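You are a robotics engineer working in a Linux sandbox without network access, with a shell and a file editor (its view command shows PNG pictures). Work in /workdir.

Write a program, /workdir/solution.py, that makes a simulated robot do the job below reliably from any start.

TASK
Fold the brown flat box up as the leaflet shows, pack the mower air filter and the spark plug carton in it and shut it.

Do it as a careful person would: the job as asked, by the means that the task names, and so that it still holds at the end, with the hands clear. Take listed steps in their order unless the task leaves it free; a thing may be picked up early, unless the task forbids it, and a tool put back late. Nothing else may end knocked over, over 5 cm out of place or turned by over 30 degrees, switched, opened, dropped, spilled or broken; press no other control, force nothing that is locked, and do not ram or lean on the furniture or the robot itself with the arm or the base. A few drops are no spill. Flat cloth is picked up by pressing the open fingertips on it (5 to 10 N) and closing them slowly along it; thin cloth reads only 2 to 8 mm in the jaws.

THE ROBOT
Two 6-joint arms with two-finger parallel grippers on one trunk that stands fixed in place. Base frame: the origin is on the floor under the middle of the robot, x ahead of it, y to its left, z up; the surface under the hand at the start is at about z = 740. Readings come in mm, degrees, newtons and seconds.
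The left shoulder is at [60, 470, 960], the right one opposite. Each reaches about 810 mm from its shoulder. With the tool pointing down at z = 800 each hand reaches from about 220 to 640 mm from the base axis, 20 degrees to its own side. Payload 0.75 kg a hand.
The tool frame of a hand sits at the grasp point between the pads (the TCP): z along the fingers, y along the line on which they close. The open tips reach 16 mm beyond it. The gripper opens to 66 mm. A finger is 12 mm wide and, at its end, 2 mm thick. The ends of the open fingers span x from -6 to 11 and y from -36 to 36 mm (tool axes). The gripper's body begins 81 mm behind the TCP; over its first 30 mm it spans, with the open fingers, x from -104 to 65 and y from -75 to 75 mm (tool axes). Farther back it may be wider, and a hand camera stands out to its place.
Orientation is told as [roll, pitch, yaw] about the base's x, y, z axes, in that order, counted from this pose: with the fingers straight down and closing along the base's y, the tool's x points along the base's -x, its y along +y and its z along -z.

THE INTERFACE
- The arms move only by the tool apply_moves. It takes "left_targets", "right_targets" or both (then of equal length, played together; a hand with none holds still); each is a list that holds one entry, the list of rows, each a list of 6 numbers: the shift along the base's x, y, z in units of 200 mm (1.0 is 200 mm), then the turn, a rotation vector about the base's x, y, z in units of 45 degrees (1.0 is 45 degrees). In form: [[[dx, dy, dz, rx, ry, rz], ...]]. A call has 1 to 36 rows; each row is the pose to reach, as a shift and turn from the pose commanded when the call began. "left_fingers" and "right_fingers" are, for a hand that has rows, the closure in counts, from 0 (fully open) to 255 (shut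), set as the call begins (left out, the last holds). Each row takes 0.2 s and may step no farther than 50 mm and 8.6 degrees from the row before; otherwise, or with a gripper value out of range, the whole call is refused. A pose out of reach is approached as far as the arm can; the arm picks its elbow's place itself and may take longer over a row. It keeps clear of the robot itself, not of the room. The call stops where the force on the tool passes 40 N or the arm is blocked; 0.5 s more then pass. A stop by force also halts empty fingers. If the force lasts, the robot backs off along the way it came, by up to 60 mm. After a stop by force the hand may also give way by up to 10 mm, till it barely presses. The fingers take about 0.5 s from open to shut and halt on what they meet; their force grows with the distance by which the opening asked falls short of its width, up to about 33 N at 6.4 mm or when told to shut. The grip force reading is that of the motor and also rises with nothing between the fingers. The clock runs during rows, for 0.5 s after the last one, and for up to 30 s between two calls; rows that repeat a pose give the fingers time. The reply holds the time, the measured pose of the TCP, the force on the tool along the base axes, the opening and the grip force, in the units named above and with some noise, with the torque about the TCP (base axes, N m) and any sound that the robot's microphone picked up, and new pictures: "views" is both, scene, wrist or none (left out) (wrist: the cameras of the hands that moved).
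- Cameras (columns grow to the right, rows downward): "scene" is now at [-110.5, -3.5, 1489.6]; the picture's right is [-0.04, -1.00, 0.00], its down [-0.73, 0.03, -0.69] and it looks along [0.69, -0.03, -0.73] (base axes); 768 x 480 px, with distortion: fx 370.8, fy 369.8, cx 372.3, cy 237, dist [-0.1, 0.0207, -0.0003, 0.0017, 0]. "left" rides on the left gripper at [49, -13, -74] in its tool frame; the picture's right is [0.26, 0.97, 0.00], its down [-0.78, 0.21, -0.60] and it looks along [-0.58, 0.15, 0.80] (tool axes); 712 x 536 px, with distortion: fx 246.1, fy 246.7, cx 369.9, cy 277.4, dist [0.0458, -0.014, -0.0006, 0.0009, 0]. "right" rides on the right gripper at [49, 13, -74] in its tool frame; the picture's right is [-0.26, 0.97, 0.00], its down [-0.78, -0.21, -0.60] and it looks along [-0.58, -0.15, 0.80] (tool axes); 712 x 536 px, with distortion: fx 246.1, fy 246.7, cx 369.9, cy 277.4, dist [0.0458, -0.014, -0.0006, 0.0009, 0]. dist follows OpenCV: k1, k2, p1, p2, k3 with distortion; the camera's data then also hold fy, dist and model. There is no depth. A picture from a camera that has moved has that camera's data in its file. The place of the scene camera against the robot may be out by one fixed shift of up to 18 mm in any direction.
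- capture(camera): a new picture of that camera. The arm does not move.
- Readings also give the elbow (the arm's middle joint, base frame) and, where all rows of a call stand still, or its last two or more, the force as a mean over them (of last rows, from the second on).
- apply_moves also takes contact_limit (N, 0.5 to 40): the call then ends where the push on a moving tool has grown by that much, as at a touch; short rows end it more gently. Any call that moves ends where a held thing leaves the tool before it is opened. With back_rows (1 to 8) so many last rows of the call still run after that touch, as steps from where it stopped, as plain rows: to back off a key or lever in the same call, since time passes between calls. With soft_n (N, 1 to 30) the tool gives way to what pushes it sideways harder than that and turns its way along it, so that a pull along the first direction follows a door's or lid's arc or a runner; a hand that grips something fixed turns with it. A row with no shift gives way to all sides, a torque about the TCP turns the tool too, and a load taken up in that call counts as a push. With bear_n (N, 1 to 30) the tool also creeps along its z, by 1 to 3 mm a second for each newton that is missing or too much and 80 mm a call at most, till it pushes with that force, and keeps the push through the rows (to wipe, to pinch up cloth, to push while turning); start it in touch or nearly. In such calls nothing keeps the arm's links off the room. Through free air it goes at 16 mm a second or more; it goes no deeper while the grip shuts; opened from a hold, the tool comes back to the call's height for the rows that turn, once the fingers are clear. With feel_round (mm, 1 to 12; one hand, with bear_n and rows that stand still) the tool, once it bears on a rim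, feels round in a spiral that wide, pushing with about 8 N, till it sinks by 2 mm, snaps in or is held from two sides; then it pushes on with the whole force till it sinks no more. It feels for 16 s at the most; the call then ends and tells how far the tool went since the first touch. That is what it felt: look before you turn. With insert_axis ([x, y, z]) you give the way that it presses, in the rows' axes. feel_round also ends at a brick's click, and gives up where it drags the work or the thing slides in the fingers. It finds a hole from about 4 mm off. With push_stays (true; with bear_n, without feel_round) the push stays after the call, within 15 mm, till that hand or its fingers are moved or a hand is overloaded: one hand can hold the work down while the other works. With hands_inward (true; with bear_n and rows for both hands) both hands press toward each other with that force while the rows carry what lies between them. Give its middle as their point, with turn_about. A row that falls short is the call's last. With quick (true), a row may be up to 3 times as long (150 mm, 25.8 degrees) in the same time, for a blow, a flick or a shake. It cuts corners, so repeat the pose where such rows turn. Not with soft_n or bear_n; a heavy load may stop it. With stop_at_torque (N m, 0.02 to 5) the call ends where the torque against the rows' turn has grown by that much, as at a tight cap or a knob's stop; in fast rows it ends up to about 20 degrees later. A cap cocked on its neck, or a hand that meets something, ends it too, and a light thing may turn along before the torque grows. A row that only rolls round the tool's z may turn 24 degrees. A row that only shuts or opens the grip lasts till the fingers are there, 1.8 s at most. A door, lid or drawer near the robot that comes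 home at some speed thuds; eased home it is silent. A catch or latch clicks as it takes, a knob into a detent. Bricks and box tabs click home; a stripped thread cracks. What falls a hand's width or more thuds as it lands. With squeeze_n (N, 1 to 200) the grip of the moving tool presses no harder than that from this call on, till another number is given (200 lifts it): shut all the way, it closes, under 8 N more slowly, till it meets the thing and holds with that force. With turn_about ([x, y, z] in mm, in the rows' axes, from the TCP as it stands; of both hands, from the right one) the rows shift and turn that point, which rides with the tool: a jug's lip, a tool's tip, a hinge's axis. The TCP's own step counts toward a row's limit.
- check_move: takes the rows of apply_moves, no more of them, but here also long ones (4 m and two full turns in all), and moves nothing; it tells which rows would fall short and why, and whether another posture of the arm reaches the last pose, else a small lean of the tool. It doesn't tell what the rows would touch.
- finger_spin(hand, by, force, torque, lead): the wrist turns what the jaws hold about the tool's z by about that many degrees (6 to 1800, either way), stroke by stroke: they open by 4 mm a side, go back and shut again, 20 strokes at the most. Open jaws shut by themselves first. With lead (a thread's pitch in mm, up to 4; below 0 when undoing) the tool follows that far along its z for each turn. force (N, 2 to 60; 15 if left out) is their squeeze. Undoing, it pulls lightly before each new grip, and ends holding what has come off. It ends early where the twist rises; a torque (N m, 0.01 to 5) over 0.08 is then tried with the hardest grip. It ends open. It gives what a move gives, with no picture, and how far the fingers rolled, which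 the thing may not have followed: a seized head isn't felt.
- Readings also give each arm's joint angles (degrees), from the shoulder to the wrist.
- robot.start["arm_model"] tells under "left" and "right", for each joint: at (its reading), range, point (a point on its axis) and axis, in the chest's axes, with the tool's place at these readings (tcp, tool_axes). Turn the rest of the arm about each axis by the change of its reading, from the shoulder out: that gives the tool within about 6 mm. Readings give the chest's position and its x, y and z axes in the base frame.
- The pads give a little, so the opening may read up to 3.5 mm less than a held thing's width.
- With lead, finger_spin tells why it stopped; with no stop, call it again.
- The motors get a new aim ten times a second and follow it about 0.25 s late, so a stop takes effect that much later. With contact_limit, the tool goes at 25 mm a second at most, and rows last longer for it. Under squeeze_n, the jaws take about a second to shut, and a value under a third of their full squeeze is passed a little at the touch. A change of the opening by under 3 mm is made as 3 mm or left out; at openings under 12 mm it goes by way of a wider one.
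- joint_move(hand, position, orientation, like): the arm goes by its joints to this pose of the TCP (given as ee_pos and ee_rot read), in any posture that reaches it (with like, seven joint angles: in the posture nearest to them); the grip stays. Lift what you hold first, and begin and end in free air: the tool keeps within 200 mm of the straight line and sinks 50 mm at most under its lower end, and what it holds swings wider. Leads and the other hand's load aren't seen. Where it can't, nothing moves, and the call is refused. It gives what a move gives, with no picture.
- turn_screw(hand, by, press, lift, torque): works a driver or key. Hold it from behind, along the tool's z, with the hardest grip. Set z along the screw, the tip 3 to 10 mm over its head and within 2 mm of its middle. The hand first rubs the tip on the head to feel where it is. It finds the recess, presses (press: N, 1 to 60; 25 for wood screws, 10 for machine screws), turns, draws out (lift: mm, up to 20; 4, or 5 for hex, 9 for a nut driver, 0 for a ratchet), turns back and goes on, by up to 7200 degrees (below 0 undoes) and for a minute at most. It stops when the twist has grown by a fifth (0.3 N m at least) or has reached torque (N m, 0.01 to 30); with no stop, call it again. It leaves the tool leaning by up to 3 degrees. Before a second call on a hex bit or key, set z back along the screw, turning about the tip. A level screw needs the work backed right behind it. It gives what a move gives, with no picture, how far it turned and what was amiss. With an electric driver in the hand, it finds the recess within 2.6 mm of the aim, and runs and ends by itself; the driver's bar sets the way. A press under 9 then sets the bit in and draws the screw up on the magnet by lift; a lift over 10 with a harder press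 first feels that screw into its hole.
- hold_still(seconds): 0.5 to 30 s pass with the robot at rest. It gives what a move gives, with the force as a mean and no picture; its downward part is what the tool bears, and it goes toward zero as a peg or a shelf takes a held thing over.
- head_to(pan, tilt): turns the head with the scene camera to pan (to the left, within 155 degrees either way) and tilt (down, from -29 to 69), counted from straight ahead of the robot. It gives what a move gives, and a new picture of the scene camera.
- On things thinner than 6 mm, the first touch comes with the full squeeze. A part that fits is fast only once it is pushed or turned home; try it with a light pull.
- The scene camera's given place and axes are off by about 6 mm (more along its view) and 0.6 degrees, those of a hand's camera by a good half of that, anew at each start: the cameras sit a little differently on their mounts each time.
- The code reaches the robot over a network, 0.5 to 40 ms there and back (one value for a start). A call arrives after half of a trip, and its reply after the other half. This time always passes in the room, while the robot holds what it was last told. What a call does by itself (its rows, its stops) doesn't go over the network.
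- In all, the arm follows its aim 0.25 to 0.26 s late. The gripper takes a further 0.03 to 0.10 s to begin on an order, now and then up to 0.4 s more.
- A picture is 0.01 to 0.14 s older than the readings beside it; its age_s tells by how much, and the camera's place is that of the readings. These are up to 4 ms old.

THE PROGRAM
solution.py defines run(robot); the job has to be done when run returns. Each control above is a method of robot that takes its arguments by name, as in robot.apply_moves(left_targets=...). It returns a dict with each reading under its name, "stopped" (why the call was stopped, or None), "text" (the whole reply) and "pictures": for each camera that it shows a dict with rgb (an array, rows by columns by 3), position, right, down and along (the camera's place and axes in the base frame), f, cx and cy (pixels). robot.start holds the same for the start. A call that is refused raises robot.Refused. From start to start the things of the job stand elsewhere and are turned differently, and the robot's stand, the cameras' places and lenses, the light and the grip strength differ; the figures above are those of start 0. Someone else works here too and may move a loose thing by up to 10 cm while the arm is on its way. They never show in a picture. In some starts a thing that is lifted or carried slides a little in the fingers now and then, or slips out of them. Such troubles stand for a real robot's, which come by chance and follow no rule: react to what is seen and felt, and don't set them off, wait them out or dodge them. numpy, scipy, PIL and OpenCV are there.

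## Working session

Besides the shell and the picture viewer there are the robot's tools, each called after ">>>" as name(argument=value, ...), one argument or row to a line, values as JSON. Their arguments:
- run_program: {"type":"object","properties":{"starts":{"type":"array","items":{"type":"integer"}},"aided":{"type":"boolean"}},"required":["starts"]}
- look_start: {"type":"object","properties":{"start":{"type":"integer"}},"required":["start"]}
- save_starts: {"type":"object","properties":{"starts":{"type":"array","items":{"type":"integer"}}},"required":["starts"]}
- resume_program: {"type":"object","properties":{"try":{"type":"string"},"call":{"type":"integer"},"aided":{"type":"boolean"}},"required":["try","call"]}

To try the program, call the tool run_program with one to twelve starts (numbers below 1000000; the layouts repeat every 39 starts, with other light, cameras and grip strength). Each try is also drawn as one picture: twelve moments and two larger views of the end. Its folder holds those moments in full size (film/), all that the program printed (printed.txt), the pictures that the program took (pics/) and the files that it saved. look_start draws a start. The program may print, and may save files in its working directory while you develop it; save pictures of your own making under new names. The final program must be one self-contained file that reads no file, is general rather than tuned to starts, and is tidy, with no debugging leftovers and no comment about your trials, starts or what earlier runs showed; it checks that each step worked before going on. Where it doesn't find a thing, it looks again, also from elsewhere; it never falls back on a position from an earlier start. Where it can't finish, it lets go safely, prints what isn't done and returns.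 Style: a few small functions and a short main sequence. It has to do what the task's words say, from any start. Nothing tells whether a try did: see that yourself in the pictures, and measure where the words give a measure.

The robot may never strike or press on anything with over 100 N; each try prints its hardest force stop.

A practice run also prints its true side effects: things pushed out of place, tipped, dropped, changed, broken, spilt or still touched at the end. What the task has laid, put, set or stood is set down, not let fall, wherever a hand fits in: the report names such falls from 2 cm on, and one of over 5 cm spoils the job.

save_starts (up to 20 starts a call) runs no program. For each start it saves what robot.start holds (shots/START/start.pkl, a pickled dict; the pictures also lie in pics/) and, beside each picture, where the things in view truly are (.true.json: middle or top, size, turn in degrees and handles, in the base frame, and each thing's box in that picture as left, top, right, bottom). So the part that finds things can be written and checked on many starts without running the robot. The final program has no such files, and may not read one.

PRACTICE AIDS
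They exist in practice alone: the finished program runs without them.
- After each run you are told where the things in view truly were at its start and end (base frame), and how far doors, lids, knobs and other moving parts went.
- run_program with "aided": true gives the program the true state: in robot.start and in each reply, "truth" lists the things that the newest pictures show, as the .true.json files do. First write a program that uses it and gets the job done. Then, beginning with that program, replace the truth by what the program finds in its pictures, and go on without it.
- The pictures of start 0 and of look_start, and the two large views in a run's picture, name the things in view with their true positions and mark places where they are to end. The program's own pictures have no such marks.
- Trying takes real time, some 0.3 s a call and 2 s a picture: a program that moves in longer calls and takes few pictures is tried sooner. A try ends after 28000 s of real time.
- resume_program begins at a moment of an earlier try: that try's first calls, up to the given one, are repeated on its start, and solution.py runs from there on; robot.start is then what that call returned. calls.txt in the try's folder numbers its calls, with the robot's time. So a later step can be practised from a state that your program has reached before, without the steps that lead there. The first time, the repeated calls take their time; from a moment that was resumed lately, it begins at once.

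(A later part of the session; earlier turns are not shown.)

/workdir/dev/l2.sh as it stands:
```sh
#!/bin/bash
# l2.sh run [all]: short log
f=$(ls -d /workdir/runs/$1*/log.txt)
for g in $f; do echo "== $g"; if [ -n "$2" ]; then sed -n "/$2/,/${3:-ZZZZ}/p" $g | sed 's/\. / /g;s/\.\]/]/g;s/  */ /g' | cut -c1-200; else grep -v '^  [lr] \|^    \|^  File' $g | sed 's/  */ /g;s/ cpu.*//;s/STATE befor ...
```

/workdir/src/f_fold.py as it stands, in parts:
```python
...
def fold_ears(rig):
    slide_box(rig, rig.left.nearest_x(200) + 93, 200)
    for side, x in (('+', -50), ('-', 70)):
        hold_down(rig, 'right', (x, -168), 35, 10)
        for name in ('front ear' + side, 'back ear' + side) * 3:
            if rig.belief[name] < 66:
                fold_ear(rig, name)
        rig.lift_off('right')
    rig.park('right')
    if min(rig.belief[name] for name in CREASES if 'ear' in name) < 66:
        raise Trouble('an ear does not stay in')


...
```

```bash
cd /workdir && dev/l2.sh 061_start19 | sed 's/front ear/fe/g;s/back ear/be/g' | cut -c1-165; dev/l2.sh 061_start19 'before seat' 'before crease_lid' | sed 's/front ear/fe/g;s/back ear/be/g' | cut -c1-150
```

```text
== /workdir/runs/061_start19/log.txt
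RESUME (np.float64(0.25363697506734095), -392, '/workdir/runs/058_start19/state_392.pkl')
> roll_front call 392 clock 785.8
> slide_box 310 95 call 392 clock 785.8
LOOK [0, 1] ok 281/0 176/8 [309.9 94.3 -0.4] side+=81 fe+=90 be+=90 side-=83 fe-=90 be-=90 | TRUE B[314, 95, 742]-1
> raise_front call 402 clock 803.1
LOOK [2, 3] ok 313/1 205/6 [308.9 97.5 -0.4] front=51 | TRUE B[314, 98, 742]-1
> slide_box 310 95 call 422 clock 848.1
LOOK [4, 5] ok 276/2 186/10 [309.2 95.9 -0.4] | TRUE B[314, 97, 741]-1
> push_over call 430 clock 859.3
> seat_inner_wall call 446 clock 902.9
LOOK [6, 7] ok 306/0 175/1 [306.3 99.5 -0.7] front=88 rim=75 inner=55 | TRUE B[316, 100, 742]0 !!inner=100 !!side+=89
> slide_box 310 95 call 458 clock 930.8
LOOK [8, 9] ok 290/0 136/11 [311.5 98.1 0.3] | TRUE B[318, 98, 741]0 !!side+=89 !!inner=100
> push_over call 466 clock 946.0
HEARD click, click
> seat_inner_wall call 482 clock 989.6
LOOK [10, 11] ok 322/1 189/4 [315.9 101.5 1.2] rim=84 inner=94 side+=91 side-=87 | TRUE B[320, 102, 742]1
> crease_lid call 493 clock 1010.1
> slide_box 330 85 call 493 clock 1010.1
LOOK [12, 13] ok 334/4 187/7 [330.5 86.9 0. ] | TRUE B[334, 87, 742]-1
> pinch wing+ 221 41.3 148.33333333333334 call 502 clock 1024.4
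LOOK [14, 15] ok 332/3 242/3 [327.1 85.7 1.1] wing+=4 | TRUE B[331, 86, 742]1
> pinch wing+ 221 41.3 148.33333333333334 call 515 clock 1046.8
LOOK [16, 17] ok 363/4 237/5 [324. 84.6 2.4] wing+=4 | TRUE B[327, 84, 742]2
> pinch wing+ 221 41.3 148.33333333333334 call 529 clock 1070.3
LOOK [18, 19] ok 339/5 235/5 [322.7 85.1 3.9] wing+=13 | TRUE B[326, 85, 742]3
> pinch wing+ 221 41.3 148.33333333333334 call 543 clock 1093.7
STOP stopped in row 6 (left hand): the force on the tool passed its limit at 40 N (the readings are from after the stop); the commanded pose is now the mea
STOP stopped in row 3 (left hand): the held thing left the tool; the commanded pose is now the measured one
LOOK [20, 21] ok 308/8 210/6 [315. 88.8 5.3] wing+=28 | TRUE B[319, 88, 742]5
> pinch wing+ 221 41.3 148.33333333333334 call 562 clock 1126.1
LOOK [22, 23] ok 304/9 196/6 [306.8 86.5 5.2] wing+=42 | TRUE B[311, 86, 742]5
> pinch wing+ 221 41.3 148.33333333333334 call 581 clock 1158.0
LOOK [24, 25] ok 330/4 226/5 [316.5 87.9 5.4] wing+=65 | TRUE B[320, 88, 742]5
> pinch wing+ 221 41.3 148.33333333333334 call 600 clock 1190.1
LOOK [26, 27] ok 332/3 249/4 [322.7 87. 5.9] wing+=81 | TRUE B[327, 86, 742]5
> pinch wing+ 221 41.3 153.33333333333334 call 619 clock 1221.1
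LOOK [28, 29] ok 344/9 251/4 [328.8 85.5 6.5] wing+=89 | TRUE B[333, 85, 742]6
> slide_box 384.33741309109797 70 call 638 clock 1261.0
LOOK [30, 31] ok 389/4 189/3 [383.2 71.9 -0.3] side-=88 | TRUE B[387, 71, 742]-1
> pinch wing- 221 41.3 148.33333333333334 call 648 clock 1277.2
LOOK [32, 33] ok 399/2 355/2 [388.5 69.2 -1.3] wing-=12 | TRUE B[393, 69, 742]-2
> pinch wing- 221 41.3 148.33333333333334 call 661 clock 1300.1
LOOK [34, 35] ok 399/1 365/2 [399.9 68.9 -1.4] wing-=15 | TRUE B[404, 68, 742]-2
> pinch wing- 221 41.3 148.33333333333334 call 679 clock 1340.5
LOOK [36, 37] ok 418/8 382/3 [412. 68.7 0. ] wing-=31 | TRUE B[416, 68, 742]0
> pinch wing- 221 41.3 148.33333333333334 call 697 clock 1371.3
LOOK [38, 39] ok 419/7 371/2 [404. 70.5 1.2] wing-=70 | TRUE B[408, 69, 742]1
> pinch wing- 221 41.3 148.33333333333334 call 716 clock 1402.5
LOOK [40, 41] ok 444/4 380/2 [395.3 69.3 1.6] wing-=83 | TRUE B[400, 68, 742]1
> pinch wing- 221 41.3 153.33333333333334 call 735 clock 1433.9
LOOK [42, 43] ok 416/4 378/1 [391.4 67.8 1.4] rim=82 wing-=97 | TRUE B[396, 67, 741]1
> pinch flap 0 40.8 105.0 call 754 clock 1473.6
LOOK [44, 45] ok 419/5 185/10 [392.6 58.7 1.4] flap=4 | TRUE B[397, 58, 742]1
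> pinch flap 0 40.8 105.0 call 769 clock 1501.0
LOOK [46, 47] ok 426/4 182/7 [395.2 51.1 1.4] flap=6 | TRUE B[399, 50, 741]1 !!flap=15
> pinch flap 0 40.8 105.0 call 782 clock 1523.7
LOOK [48, 49] ok 452/1 180/7 [393.8 49.5 0.9] flap=44 | TRUE B[398, 48, 742]0 !!flap=37
> pinch flap 0 40.8 105.0 call 800 clock 1555.1
LOOK [50, 51] ok 436/1 186/9 [395.7 53.8 0.8] flap=56 | TRUE B[400, 52, 742]0
> pinch flap 0 40.8 105.0 call 818 clock 1584.8
LOOK [52, 53] ok 425/2 193/11 [396. 60.6 1.1] flap=62 | TRUE B[400, 59, 742]1
> raise_lid call 835 clock 1612.9
> slide_box 363.2738399103754 38 call 835 clock 1612.9
LOOK [54, 55] ok 422/1 186/6 [364.7 38.9 -0.5] | TRUE B[368, 38, 742]-1
> lift_lid call 845 clock 1630.3
LOOK [56, 57] ok 366/2 291/17 [366.9 39.6 -1. ] back=41 | TRUE B[371, 39, 741]-1
> pack call 869 clock 1695.1
ITEM [58] scene air filter (array([ 480.5, -284.1]), 90) | TRUE ([485.0, -287.0, 750.0], 90.0)
LOOK [59] ok 444/0 [367.2 40.4 -1.1] | TRUE B[371, 39, 741]-1
> carry air filter call 871 clock 1695.1
ITEM [60] right air filter (array([ 480.9, -288.1]), -90) | TRUE ([485.0, -287.0, 750.0], 90.0)
STOP stopped in row 2 (right hand): the force on the tool passed its limit at 40 N (the readings are from after the stop); the commanded pose is now the me
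ITEM [61] scene air filter (array([ 451.5, -323.9]), 94) | TRUE ([456.0, -327.0, 750.0], 93.0)
LOOK [62] ok 443/0 [367.3 40.3 -1. ] | TRUE B[371, 39, 741]-1
> carry air filter call 884 clock 1719.1
ITEM [63] right air filter (array([ 451.6, -327.1]), 93) | TRUE ([456.0, -327.0, 750.0], 93.0)
ITEM [64] scene air filter (array([389.3, 46.6]), 87) | TRUE ([394.0, 46.0, 753.0], 89.0)
ITEM [65] scene spark plug carton (array([ 304.3, -284. ]), 86) | TRUE ([306.0, -286.0, 751.0], 90.0)
LOOK [66] ok 439/0 [367.7 40.4 -0.8] | TRUE B[371, 39, 741]-1
> carry spark plug carton call 905 clock 1755.2
ITEM [67] right spark plug carton (array([ 301.9, -286.6]), 89) | TRUE ([306.0, -286.0, 751.0], 90.0)
ITEM [68] scene spark plug carton (array([339.1, 55.9]), 93) | TRUE ([335.0, 50.0, 754.0], 89.0)
ITEM [69] scene air filter (array([390.6, 45.8]), 90) | TRUE ([394.0, 46.0, 753.0], 89.0)
ITEM [70] scene spark plug carton (array([339. , 55.7]), -89) | TRUE ([335.0, 50.0, 754.0], 89.0)
> shut_lid call 921 clock 1786.7
LOOK [71] ok 436/0 [366.2 41.4 -1. ] back=43 | TRUE B[371, 39, 741]-1
> tip_lid call 922 clock 1786.7
LOOK [72, 73] ok 283/4 108/1 [366.2 36.6 -1.3] rim=89 inner=90 back=90 lid=59 flap=51 | TRUE B[371, 37, 741]-1 !!flap=58
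> tuck_flap call 939 clock 1818.3
STOP stopped in row 4 (right hand): the held thing left the tool; the commanded pose is now the measured one
LOOK [74] ok 286/0 [369.8 39.6 -1.1] back=89 lid=91 flap=86 | TRUE B[372, 36, 741]-2
DONE
> end call 962 clock 1868.1
PEEK [75] 
== /workdir/runs/061_start19/log.txt
STATE before seat_inner_wall call 446 clock 902.9 real 176
 r [ -1 -81 10] [ -1 -73 10] e [-1 1 -3] P 3 F [ 5 12 -2] w 8.1 g 33 t 904 B[314, 98, 742]0 front=90.0 rim=71.7 inner=108.5 side+=88.4 side-=88.4
 r [ -1 -82 10] [ -1 -74 10] e [-1 -0 -3] P 5 F [ 2 4 -2] w 8.1 g 33 t 905 B[315, 97, 742]0
 r [ 0 -81 9] [ 0 -73 9] e [-0 1 -4] P 25 F [-2 -4 30] w 8.3 g 33 t 907 B[315, 98, 742]0 rim=73.9 inner=106.4
 r [ 1 -79 9] [ 1 -70 9] e [ 1 3 -4] P 0 F [0 2 0] w 8.3 g 33 t 911 B[316, 100, 742]0 rim=79.4 inner=101.1 back=-0.7
 r [ 2 -98 8] [ 2 -48 9] e [ 1 1 -0] P 0 F [-1 -0 -0] w 49.8 t 913 inner=99.7
 r [ 1 -100 53] [ 1 -51 54] e [-0 -1 -5] P 0 F [-1 -3 -3] w 49.8 t 915 
 r [ 0 -100 160] [ 0 -52 173] e [ 0 2 -4] P 0 F [ 4 8 -0] w 49.8 t 917 
 r [ 1 -193 144] [ 1 -146 161] e [1 0 2] P 0 F [ 5 7 -1] w 49.8 t 919 
LOOK [6, 7] ok 306/0 175/1 [306.3 99.5 -0.7] front=88 rim=75 inner=55 | TRUE B[316, 100, 742]0 !!inner=100 !!side+=89 cpu 7.5
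 r [ 34 -523 244] [ 34 -473 243] e [-2 1 -0] P 0 F [6 2 0] w 49.8 t 931 
STATE before slide_box 310 95 call 458 clock 930.8 real 217
 l [-0 37 30] e [-0 2 -3] P 0 F [-4 3 4] w 0.0 t 937 
 l [-0 34 10] e [-0 -1 1] P 0 F [-3 3 3] w 0.0 t 938 
 l [ 1 33 7] e [ 1 -2 4] P 0 F [-4 5 11] w 0.0 t 939 B[317, 99, 741]0 back=0.0
 l [ 3 32 7] e [ 2 -3 4] P 20 F [-0 0 21] w 0.0 t 941 B[318, 98, 741]0
 l [ 3 32 7] e [ 2 -3 4] P 20 F [ 0 0 23] w 0.0 t 942 
 r [ 1 -194 139] [ 1 -147 156] e [ 1 -1 -2] P 0 F [-3 -3 1] w 49.8 t 946 
LOOK [8, 9] ok 290/0 136/11 [311.5 98.1 0.3] | TRUE B[318, 98, 741]0 !!side+=89 !!inner=100 cpu 0.3
STATE before push_over call 466 clock 946.0 real 238
 r [ -0 -214 8] [ -0 -185 51] e [-0 1 1] P 0 F [-3 -3 3] w 52.9 t 950 
 r [ 1 -88 36] [ 1 -66 84] e [1 0 2] P 0 F [-3 -3 3] w 52.9 t 954 
 r [ -2 -93 23] [ -1 -62 61] e [ -1 -6 -12] P 6 F [-0 -1 -4] w 48.9 t 956 
 r [ -4 -94 24] [ -4 -56 47] e [ -4 -7 -11] P 10 F [-5 -6 1] w 44.9 t 958 
 r [ 0 -92 35] [ 0 -73 88] e [0 0 1] P 0 F [2 2 2] w 55.9 t 961 
 r [ 1 -86 35] [ 1 -57 82] e [ 1 -1 -0] P 0 F [-1 -2 -3] w 55.9 t 963 
HEARD click, click
 r [ -5 -95 17] [ -4 -66 41] e [ -4 -9 -18] P 10 F [-2 -2 -1] w 37.9 t 965 B[318, 99, 741]0
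 r [ -4 -89 23] [ -4 -68 41] e [ -4 -2 -11] P 24 F [ 6 18 7] w 27.4 g 8 t 966 B[317, 99, 741]0
 r [ -4 -94 22] [ -4 -54 32] e [ -4 -8 -13] P 12 F [-5 -8 1] w 41.4 t 975 B[317, 98, 741]0
 r [ -3 -92 21] [ -3 -53 21] e [ -3 -7 -11] P 12 F [-5 -9 1] w 38.4 t 977 
 l [-4 35 45] e [ 0 -2 -3] P 0 F [ 4 -3 -5] w 0.0 t 980 B[316, 99, 741]0
 l [ -2 37 114] e [2 2 4] P 0 F [-1 -1 -5] w 0.0 t 981 
 l [ 28 304 243] e [ 2 2 -1] P 0 F [ 0 -0 -4] w 0.0 t 987 
 r [ -2 -89 12] [ -2 -51 11] e [-2 -5 -8] P 9 F [-4 -9 2] w 38.4 t 988 
 r [ -3 -88 4] [ -3 -58 4] e [-3 -4 -9] P 9 F [ 4 9 -1] w 30.4 t 990 
STATE before seat_inner_wall call 482 clock 989.6 real 300
 r [ -2 -83 7] [ -2 -75 7] e [-1 -1 -6] P 3 F [ 7 12 -3] w 8.3 g 33 t 991 B[318, 98, 745]0 rim=80.4 back=-0.7
 r [ -2 -84 5] [ -2 -76 5] e [-2 -2 -8] P 5 F [ 6 10 -4] w 8.3 g 33 t 992 B[317, 97, 743]0
 r [ -1 -83 3] [ -1 -75 3] e [ -1 -1 -10] P 25 F [ -7 -13 29] w 8.3 g 33 t 994 B[318, 98, 742]0 back=-0.1
 r [ 1 -79 3] [ 1 -71 3] e [ 1 3 -10] P 0 F [-0 -1 1] w 8.3 g 33 t 998 B[320, 102, 742]1 back=-0.7
 r [ 1 -100 3] [ 1 -50 4] e [ 0 0 -0] P 0 F [ 3 6 -1] w 49.8 t 1000 inner=98.6
 r [ 1 -103 47] [ 0 -53 48] e [-0 -3 -6] P 0 F [-1 -2 -4] w 49.8 t 1002 
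 r [ 0 -103 161] [ 0 -55 173] e [ 0 -1 -3] P 0 F [6 9 0] w 49.8 t 1004 
LOOK [10, 11] ok 322/1 189/4 [315.9 101.5 1.2] rim=84 inner=94 side+=91 side-=87 | TRUE B[320, 102, 742]1 cpu 1.3
 r [ 12 -528 244] [ 13 -478 243] e [ 3 -1 -1] P 0 F [6 3 1] w 49.8 t 1010 
STATE before crease_lid call 493 clock 1010.1 real 332
```

```bash
cd /workdir && wc -l src/*.py && ls runs | tail -5 && cat dev/m.sh && cat dev/l2.sh
```

```text
  231 src/a_base.py
  329 src/b_vis.py
  239 src/c_mot.py
   80 src/d_cal.py
  177 src/e_items.py
  193 src/f_fold.py
  120 src/g_front.py
  123 src/h_lid.py
   30 src/i_main.py
 1522 total
057_start6
058_start19
059_start19
060_start19
061_start19
#!/bin/bash
# m.sh final | m.sh 'body of main(rig)'
cd /workdir
if [ "$1" = final ]; then cat src/*.py > solution.py; else (cat src/*.py dev/wrap.py; echo "def main(rig):"; echo "$1" | sed 's/^/    /') > solution.py; fi
python3 -c "compile(open('/workdir/solution.py').read(),'s','exec')"
#!/bin/bash
# l2.sh run [all]: short log
f=$(ls -d /workdir/runs/$1*/log.txt)
for g in $f; do echo "== $g"; if [ -n "$2" ]; then sed -n "/$2/,/${3:-ZZZZ}/p" $g | sed 's/\. / /g;s/\.\]/]/g;s/  */ /g' | cut -c1-200; else grep -v '^  [lr] \|^    \|^  File' $g | sed 's/  */ /g;s/ cpu.*//;s/STATE before/>/;s/ real.*//' | cut -c1-200; fi; done
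```

```bash
cd /workdir && cat src/a_base.py src/c_mot.py
```

```text
"""Folds the flat mailer box, packs the air filter and the spark plug carton in it and shuts it.

The box is followed with a model of its panels that is fitted to the pictures. The same fit calibrates the arms,
whose readings are some degrees off. Lengths are in mm, angles in degrees and forces in newtons.
"""
import itertools
import re
from collections import namedtuple

import cv2
import numpy as np
from scipy.ndimage import gaussian_filter1d
from scipy.optimize import least_squares, minimize
from scipy.spatial.transform import Rotation

TABLE = 740.0
CARD = 3.0
X, Y, Z = np.eye(3)
inv = np.linalg.inv


class Trouble(Exception):
    """A step did not work and cannot be mended."""


# ---------------------------------------------------------------- geometry

def sind(degrees):
    return np.sin(np.radians(degrees))


def cosd(degrees):
    return np.cos(np.radians(degrees))


def turn(axis, degrees):
    """Rotation matrix about an axis."""
    return from_rotvec(unit(axis) * degrees)


def pose(rotation=np.eye(3), position=(0, 0, 0)):
    frame = np.eye(4)
    frame[:3, :3], frame[:3, 3] = rotation, position
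    return frame


def about(point, axis, degrees):
    """The motion that turns about an axis through a point."""
    rotation = turn(axis, degrees)
    return pose(rotation, point - rotation @ point)


def apply(frame, points):
    return np.asarray(points, float) @ frame[:3, :3].T + frame[:3, 3]


def unit(vector):
    vector = np.asarray(vector, float)
    return vector / np.linalg.norm(vector, axis=-1, keepdims=True)


def rotvec(rotation):
    return Rotation.from_matrix(rotation).as_rotvec(degrees=True)


def from_rotvec(degrees):
    return cv2.Rodrigues(np.radians(np.asarray(degrees, float)))[0]


def between(a, b, share):
    """The pose that lies this share of the way from a to b."""
    rotation = from_rotvec(rotvec(b[:3, :3] @ a[:3, :3].T) * share) @ a[:3, :3]
    return pose(rotation, a[:3, 3] + (b[:3, 3] - a[:3, 3]) * share)


def gap(a, b):
    """Distance and angle between two poses."""
    return np.linalg.norm(a[:3, 3] - b[:3, 3]), np.linalg.norm(rotvec(b[:3, :3] @ a[:3, :3].T))


def shifted(frame, shift):
    return pose(position=shift) @ frame


def on_table(x, y, yaw):
    return pose(turn(Z, yaw), [x, y, TABLE])


def tool_frame(pointing, jaw):
    """The tool's turn with the fingers along `pointing` and its y as near to `jaw` as can be."""
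    z = unit(pointing)
    y = unit(jaw - z * (z @ jaw))
    return pose(np.array([np.cross(y, z), y, z]).T)


def placed(frame, local, point):
    """The pose, turned as `frame`, that puts a point of the tool on a place."""
    return pose(frame[:3, :3], np.asarray(point, float) - frame[:3, :3] @ local)


# ---------------------------------------------------------------- the arms' kinematics

UPPER_ARM, UPPER_BEND, FOREARM, HAND = 305.9, 11.3, 300.0, 199.7
JOINT_LOW = np.array([-175.0, -104, 15, -175, -105, -175])
JOINT_HIGH = np.array([175.0, 70, 178, 175, 126, 175])
SIDE = {'left': 1, 'right': -1}
TOOL_DOWN = np.diag([-1.0, 1.0, -1.0])
PAD = np.array([3.8, 0, 16])  # the middle of the shut fingers' end, in the tool's frame
HAND_CORNERS = np.array([*itertools.product((-28, 28), (-75, 75), (-81, -111)),
                         *itertools.product((65,), (-26, 26), (-70, -100)),
                         *itertools.product((-104,), (-23, 23), (-95, -160))], float)
TRUNK = 180.0  # the robot lets no part of a hand come nearer than this x


def shoulder(hand):
    return np.array([60.0, 470.0 * SIDE[hand], 960.0])


def chain(hand, q):
    """Tool pose, and a point and the axis of each joint, at the joint angles q."""
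    s = SIDE[hand]
    r1 = turn(Z, -s * q[0])
    elbow = shoulder(hand) + r1 @ turn(Y, q[1] + UPPER_BEND) @ Z * UPPER_ARM
    r3 = r1 @ turn(Y, q[1] + q[2] - 90)
    wrist = elbow + r3 @ X * FOREARM
    r5 = r3 @ turn(X, -s * q[3]) @ turn(Y, q[4])
    r6 = r5 @ turn(X, -s * q[5])
    tool = pose(r6 @ turn(Y, 90), wrist + r6 @ X * HAND)
    points = np.array([shoulder(hand), shoulder(hand), elbow, wrist, wrist, wrist])
    axes = np.array([-s * Z, r1 @ Y, r1 @ Y, -s * r3 @ X, r5 @ Y, -s * r6 @ X])
    return tool, points, axes


def forward(hand, q):
    return chain(hand, q)[0]


def inverse(hand, tool, like=None):
    """Joint angles (elbow up) that reach a tool pose, nearest to `like`; None if it is too far."""
    s = SIDE[hand]
    arm = tool[:3, 3] - tool[:3, 2] * HAND - shoulder(hand)
    reach = np.linalg.norm(arm)
    if reach > UPPER_ARM + FOREARM - 0.01:
        return None
    q1 = -s * np.degrees(np.arctan2(arm[1], arm[0]))
    inner = np.degrees(np.arccos((UPPER_ARM ** 2 + FOREARM ** 2 - reach ** 2) / (2 * UPPER_ARM * FOREARM)))
    lift = np.degrees(np.arcsin(FOREARM * np.sin(np.radians(inner)) / reach))
    q2 = np.degrees(np.arccos(arm[2] / reach)) - lift - UPPER_BEND
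    q3 = 180 - inner + UPPER_BEND
    rest = (turn(Z, -s * q1) @ turn(Y, q2 + q3 - 90)).T @ tool[:3, :3] @ turn(Y, -90)
    q5 = np.degrees(np.arccos(np.clip(rest[0, 0], -1, 1)))
    q4 = -s * np.degrees(np.arctan2(rest[1, 0], -rest[2, 0]))
    q6 = -s * np.degrees(np.arctan2(rest[0, 1], rest[0, 2]))
    options = [np.array([q1, q2, q3, q4, q5, q6]),
               np.array([q1, q2, q3, q4 - 180 * np.sign(q4), -q5, q6 - 180 * np.sign(q6)])]
    if like is None:
        return options[0]
    for q in options:
        q[[3, 5]] += 360 * np.round((like[[3, 5]] - q[[3, 5]]) / 360)
    return min(options, key=lambda q: np.abs(q - like).sum())


def read_pose(reply, hand):
    rotation = Rotation.from_euler('xyz', reply[hand + '_ee_rot'], degrees=True).as_matrix()
    return pose(rotation @ TOOL_DOWN, reply[hand + '_ee_pos'])


def read_joints(reply, hand):
    """The joint readings, refined by the tool's pose, which is read more finely."""
    rough = np.delete(np.array(reply[hand + '_joint angles'], float), 2)
    fine = inverse(hand, read_pose(reply, hand), rough)
    return rough if fine is None else fine


# ---------------------------------------------------------------- the box

def mirrored(half):
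    return half + [(-x, y) for x, y in reversed(half)]


def box_panels():
    """name: (parent, point on the crease, crease axis, outline) in the flat box's frame: the origin is under
    the middle of the bottom, y points to the lid, and a positive angle folds a panel up."""
    panels = {
        'bottom': (None, (0, 0), X, mirrored([(91.5, -81.5), (91.5, 81.5)])),
        'front': ('bottom', (0, -81.5), -X, mirrored([(93.2, -130.5), (93.2, -87), (91.5, -81.5)])),
        'rim': ('front', (0, -130.5), -X, mirrored([(89, -137.3), (89, -130.5)])),
        'inner': ('rim', (0, -137.3), -X, mirrored([(33, -184.7), (34.7, -187.7), (66.3, -187.7), (68, -184.7),
                                                    (85.7, -184.7), (88.7, -137.3)])),
        'back': ('bottom', (0, 81.5), X, mirrored([(91.5, 81.5), (91.5, 130.5)])),
        'lid': ('back', (0, 130.5), X, mirrored([(88.3, 130.5), (88.3, 283.5)])),
        'flap': ('lid', (0, 283.5), X, mirrored([(82.7, 283.5), (71, 324.3)])),
    }
    for s, tag in ((1, '+'), (-1, '-')):
        def sided(outline):
            return [(s * x, y) for x, y in outline][::s]
        panels['side' + tag] = ('bottom', (s * 91.5, 0), -s * Y,
                                sided([(91.5, -78.3), (140.7, -78.3), (140.7, 78.3), (91.5, 78.3)]))
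        panels['front ear' + tag] = ('side' + tag, (0, -78.3), -X,
                                     sided([(95, -138.3), (128.7, -138.3), (138.7, -118.3), (138.7, -78.3), (95, -78.3)]))
        panels['back ear' + tag] = ('side' + tag, (0, 78.3), X,
                                    sided([(95, 78.3), (138.7, 78.3), (138.7, 114.3), (128.7, 134.3), (95, 134.3)]))
        panels['wing' + tag] = ('lid', (s * 87, 0), -s * Y,
                                sided([(88.3, 136.7), (98, 140), (106, 146), (113, 154), (121, 167), (128.3, 181),
                                       (128.3, 261), (88.3, 276)]))
    return {name: (parent, np.array([*point, CARD / 2]), axis, np.array(outline, float))
            for name, (parent, point, axis, outline) in panels.items()}


PANELS = box_panels()
CREASES = list(PANELS)[1:]


def panel_frames(folds):
    """For each panel the motion from its flat place to its folded one."""
    frames = {None: np.eye(4)}
    for name, (parent, point, axis, _) in PANELS.items():
        frames[name] = frames[parent] @ about(point, axis, folds.get(name, 0.0))
    return frames


def crease_frame(name, along=0.0):
    """A frame on a flat panel's crease, in the box's frame: x points out over the panel, z up."""
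    _, point, axis, _ = PANELS[name]
    outward = np.cross(Z, axis)
    return pose(np.array([outward, np.cross(Z, outward), Z]).T, point + np.abs(axis) * along)


def on_card(name, y, **folds):
    """A point (box frame) on a panel's outer face, in the middle of the box's width, from its y on the flat box."""
    return apply(panel_frames(folds)[name], [0, y, 0])


# ---------------------------------------------------------------- moving

COMPLIANCE = np.array([0.37, 0.2, 0.22, 0.6, 0.4, 0.6])  # degrees that each joint gives for 1 N m
CLEAR = TABLE + 110  # a height for the fingertips that clears the box while its lid lies flat
OVERVIEW = TABLE + 170  # a height for the fingertips from which the hand's camera sees the box well


def joint_torques(hand, joints, force, point=(0, 0, 0), torque=(0, 0, 0)):
    """The torque (N m) on each joint from a force at a point of the tool, and from a torque on it."""
    tool, points, axes = chain(hand, joints)
    return np.cross(axes, apply(tool, point) - points) @ force / 1000 + axes @ torque


def gravity(hand, joints):
    """Roughly the torque (N m) that the arm's weight puts on each joint."""
    tool, points, axes = chain(hand, joints)
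    masses = ((0.8, (points[0] + points[2]) / 2, 1), (0.9, (points[2] + points[3]) / 2, 2),
              (0.9, apply(tool, [-10, 0, -110]), 5))
    return np.array([sum(mass * np.cross(centre - points[j], -Z) @ axes[j] / 102
                         for mass, centre, last in masses if j <= last) for j in range(6)])


def jacobian(hand, joints):
    """The tool's shift (base axes) and turn (its own axes) for one degree of each joint."""
    tool, points, axes = chain(hand, joints)
    return np.vstack([np.radians(np.cross(axes, tool[:3, 3] - points)).T, (axes @ tool[:3, :3]).T])


def tip(opening, finger):
    """The end of one finger (-1 or 1) in the tool's frame."""
    return PAD + Y * finger * (opening / 2 + 2)


def raised(tool, height=CLEAR):
    return shifted(tool, Z * max(0.0, height - apply(tool, PAD)[2]))


def home(hand):
    return pose(TOOL_DOWN, [340, 400 * SIDE[hand], 1000])


def bearing(force):
    """The options of a move that keeps pressing straight down."""
    return dict(press=force, bear_n=force, push_stays=True, insert_axis=[0, 0, -1])


def sample(start, waypoints, speed):
    """Poses, one for each row, along straight lines through the waypoints at `speed` mm a row, easing in at the end."""
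    corners = [start, *waypoints]
    lengths = [max(d / speed, a / min(5.5, speed * 0.5), 1e-6) for d, a in map(gap, corners, corners[1:])]
    marks = np.r_[0, np.cumsum(lengths)]
    easing = [d / speed for d in (1.5, 5, 12, 24) if d / speed < min(1.6, marks[-1] * 0.8) and speed > 3]
    steady = marks[-1] - max(easing, default=0)
    times = np.r_[np.linspace(0, steady, int(np.ceil(steady)) + 1)[1:], marks[-1] - np.array([0, *easing][-2::-1])]
    legs = np.clip(np.searchsorted(marks, times) - 1, 0, len(lengths) - 1)
    return [between(corners[i], corners[i + 1], (t - marks[i]) / lengths[i]) for i, t in zip(legs, times)]


class Arm:
    """One arm. Its joints come to rest off their command, by a bias, a sag under the arm's weight and a play from
    friction. A Kalman filter learns these, and the error of `aim`, the commanded pose; the rows make up for them."""

    def __init__(self, hand, belief, reply):
        self.hand, self.belief, self.contact, self.carrying = hand, belief, PAD, False
        self.lag = np.array([[-0.1, 0, 0, 0, -0.1, 0], [0, 0.2, 0.06, 0.6, 0.3, 0], [0.15, 1.0, 0.45, 0.2, 0.2, 0.2]])
        self.cov = np.diag(np.r_[[0.1, 0.3, 0.3, 0.1, 0.1, 0.1], [0, 0.05, 0.08, 0.2, 0.2, 0],
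                                 [0.05, 0.2, 0.15, 0.07, 0.07, 0.07], np.zeros(6)] ** 2)
        self.read(reply)
        self.restart()

    def read(self, reply):
        hand = self.hand
        self.joints, self.opening = read_joints(reply, hand), reply[hand + '_grip_width']
        self.strain = joint_torques(hand, self.joints, reply[hand + '_contact_force'], torque=reply[hand + '_torque'])

    def restart(self):
        """At the start and after a stop, the command is known only from where the arm stands and how it strains."""
        self.wanted, self.way, self.travel, self.press = self.joints, np.zeros(6), np.zeros(6), 0.0
        behind = (self.lag * self.causes(self.joints)).sum(0) + COMPLIANCE * self.strain
        self.aim = forward(self.hand, self.joints - behind)
        self.cov[18:, :] = self.cov[:, 18:] = 0
        self.cov[18:, 18:] = np.diag([2.5, 2.5, 3, 0.5, 0.5, 0.3]) ** 2

    def causes(self, joints):
        return np.array([np.ones(6), gravity(self.hand, joints), -self.way * max(0.45, 1 - self.press / 30)])

    def tool(self):
        """Where the tool truly is."""
        return forward(self.hand, self.joints + self.belief[self.hand + ' joints'])

    def goal(self):
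        """Where the tool was last asked to be."""
        return forward(self.hand, self.wanted + self.belief[self.hand + ' joints'])

    def reading(self, tool, like=None, margin=3.0):
        """The joint readings at a true tool pose; None if it is out of the joints' range."""
        zero = self.belief[self.hand + ' joints']
        joints = inverse(self.hand, tool, None if like is None else like + zero)
        if joints is not None and (JOINT_LOW + margin < joints - zero).all() and (joints - zero < JOINT_HIGH - margin).all():
            return joints - zero
        return None

    def room(self, tool):
        """How far the robot reckons the hand to be from its trunk at this pose."""
        return apply(forward(self.hand, self.reading(tool)), HAND_CORNERS)[:, 0].min() - TRUNK

    def reaches(self, *tools):
        """Whether the arm can take all these poses with room to spare and its wrist bent."""
        return all((joints := self.reading(tool, margin=12)) is not None and joints[4] > 20 and self.room(tool) > 8
                   for tool in tools)

    def nearest_x(self, y):
        """How near to the trunk the hand can work on the table when it is upright and its jaws close along x."""
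        return 274 - self.room(placed(tool_frame(-Z, X), PAD, [260, y, TABLE]))

    def course(self, waypoints, speed):
        """The joint readings, one for each row, along a path of true tool poses."""
        course = [self.wanted]
        for tool in sample(self.goal(), waypoints, speed):
            joints = self.reading(tool, course[-1])
            if joints is None or np.abs(joints - course[-1]).max() > 30:
                raise Trouble(f'the {self.hand} arm cannot follow its path at {tool[:3, 3].round()}')
            course.append(joints)
        return course[1:]

    def rows(self, course, press):
        """The rows for a course of joint readings, while the point `contact` bears down with `press` newtons."""
        start, rows = self.aim, []
        for joints in course:
            step = joints - self.wanted
            self.travel = np.where(step * self.travel >= 0, self.travel + step, step)
            self.way = np.clip(self.way + step / 0.12, -1, 1)
            self.cov[range(6), range(6)] += np.array([1, 6, 6, 2, 3, 2]) ** 2 * 1e-4 * min(np.abs(step[:5]).max(), 3)
            self.wanted = joints
            self.press += np.clip(press - self.press, -8, 5)
            give = COMPLIANCE * joint_torques(self.hand, joints, -Z * self.press, self.contact)
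            aim = forward(self.hand, joints + give - (self.lag * self.causes(joints)).sum(0))
            distance, angle = gap(self.aim, aim)
            self.aim = between(self.aim, aim, 1 / max(1, distance / 49, angle / 8.4))
            rows.append([*(self.aim[:3, 3] - start[:3, 3]) / 200, *rotvec(self.aim[:3, :3] @ start[:3, :3].T) / 45])
        return rows

    def learn(self):
        """After a move through free air: learns from the joints that moved how far they trail."""
        moved = (np.abs(self.way) == 1) & (np.abs(self.travel) > 0.2)
        sent, causes = inverse(self.hand, self.aim, self.joints), self.causes(self.joints)
        if sent is None or not moved.any():
            return
        slopes = np.hstack([*map(np.diag, causes), np.linalg.pinv(jacobian(self.hand, sent))])[moved]
        surprise = (self.joints - sent - (self.lag * causes).sum(0))[moved]
        gain = self.cov @ slopes.T @ inv(slopes @ self.cov @ slopes.T + np.eye(moved.sum()) * 0.07 ** 2)
        change = gain @ surprise
        self.cov -= gain @ slopes @ self.cov
        self.lag += change[:18].reshape(3, 6)
        self.lag[2] = np.clip(self.lag[2], 0.05, 2.0)
        self.aim = shifted(self.aim @ pose(from_rotvec(change[21:])), change[18:21])


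class Rig:
    """The robot with what is known about it and about the box."""

    def __init__(self, robot):
        self.robot, self.reply, self.belief, self.clicks = robot, robot.start, Belief(), 0
        self.arms = {hand: Arm(hand, self.belief, robot.start) for hand in SIDE}
        self.left, self.right = self.arms.values()

    def take(self, reply):
        self.reply = reply
        self.clicks += str(reply.get('heard')).count('click')
        for arm in self.arms.values():
            arm.read(reply)

    def view(self, camera):
        return View(camera, {**self.reply, **self.robot.capture(camera=camera)})

    def wait(self, seconds):
        self.take(self.robot.hold_still(seconds=seconds))

    def play(self, hand, course, fingers=None, free=True, press=0.0, **options):
        """Plays a course of joint readings. Returns False if it was stopped."""
        arm, slips = self.arms[hand], 0
        course = course + course[-1:] * max(1, int(abs(press - arm.press) / 5) + 2 - len(course))
        if fingers is not None:
            options[hand + '_fingers'] = int(round(255 * (1 - fingers / 66)))
        while course:
            self.take(self.robot.apply_moves(**{hand + '_targets': [arm.rows(course[:36], press)]}, **options))
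            stop, played = self.reply['stopped'] or '', 36
            if stop or 'out of reach' in self.reply['text']:
                for each in self.arms.values() if stop else [arm]:
                    each.restart()
                row = re.search(r'row (\d+).*left the tool', stop)
                if not row or arm.carrying or slips > 2:
                    return False
                played, slips, arm.press = max(int(row[1]) - 1, 0), slips + 1, press  # card slid off a finger
            course = course[played:]
        if free and not press:
            arm.learn()
        return True

    def move(self, hand, *waypoints, speed=28.0, settle=None, **options):
        """Moves the tool through true poses; with `settle`, goes on until it is that near to the last one."""
        arm = self.arms[hand]
        course = arm.course(waypoints, speed)
        done = self.play(hand, course, **options)
        for _ in range(4 if done and settle else 0):
            if gap(arm.tool(), arm.goal())[0] < settle:
                break
            arm.wanted = arm.joints
            self.play(hand, course[-1:])
        return done

    def swing(self, hand, tool, *onward, **options):
        """Goes to a pose in free air by turning each joint evenly, never below its lower end; then straight on."""
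        start, end = self.arms[hand].wanted + self.belief[hand + ' joints'], inverse(hand, tool)
        if end is None:
            raise Trouble(f'the {hand} arm cannot reach {tool[:3, 3].round()}')
        path = [forward(hand, start + (end - start) * share) for share in np.linspace(0, 1, 11)]
        floor = min(apply(path[0], PAD)[2], apply(tool, PAD)[2])
        return self.move(hand, *[raised(step, floor) for step in path[1:]], *onward, **options)

    def park(self, *hands):
        for hand in hands:
            if gap(self.arms[hand].goal(), home(hand))[0] > 20:
                self.swing(hand, home(hand))

    def bear(self, hand, tool, contact, force, opening):
        """Sets a point of the tool down on what lies under it at this pose, and bears on it."""
        self.arms[hand].contact = contact
        self.swing(hand, raised(tool), shifted(tool, Z * 30), fingers=opening)
        self.move(hand, shifted(tool, Z * 6), settle=2.0)
        self.move(hand, tool, speed=3, free=False)
        self.move(hand, tool, press=force)

    def lift_off(self, hand, height=45.0):
        """Ends a press by going straight up."""
        self.move(hand, shifted(self.arms[hand].goal(), Z * height), speed=10, free=False)
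        self.arms[hand].restart()
```

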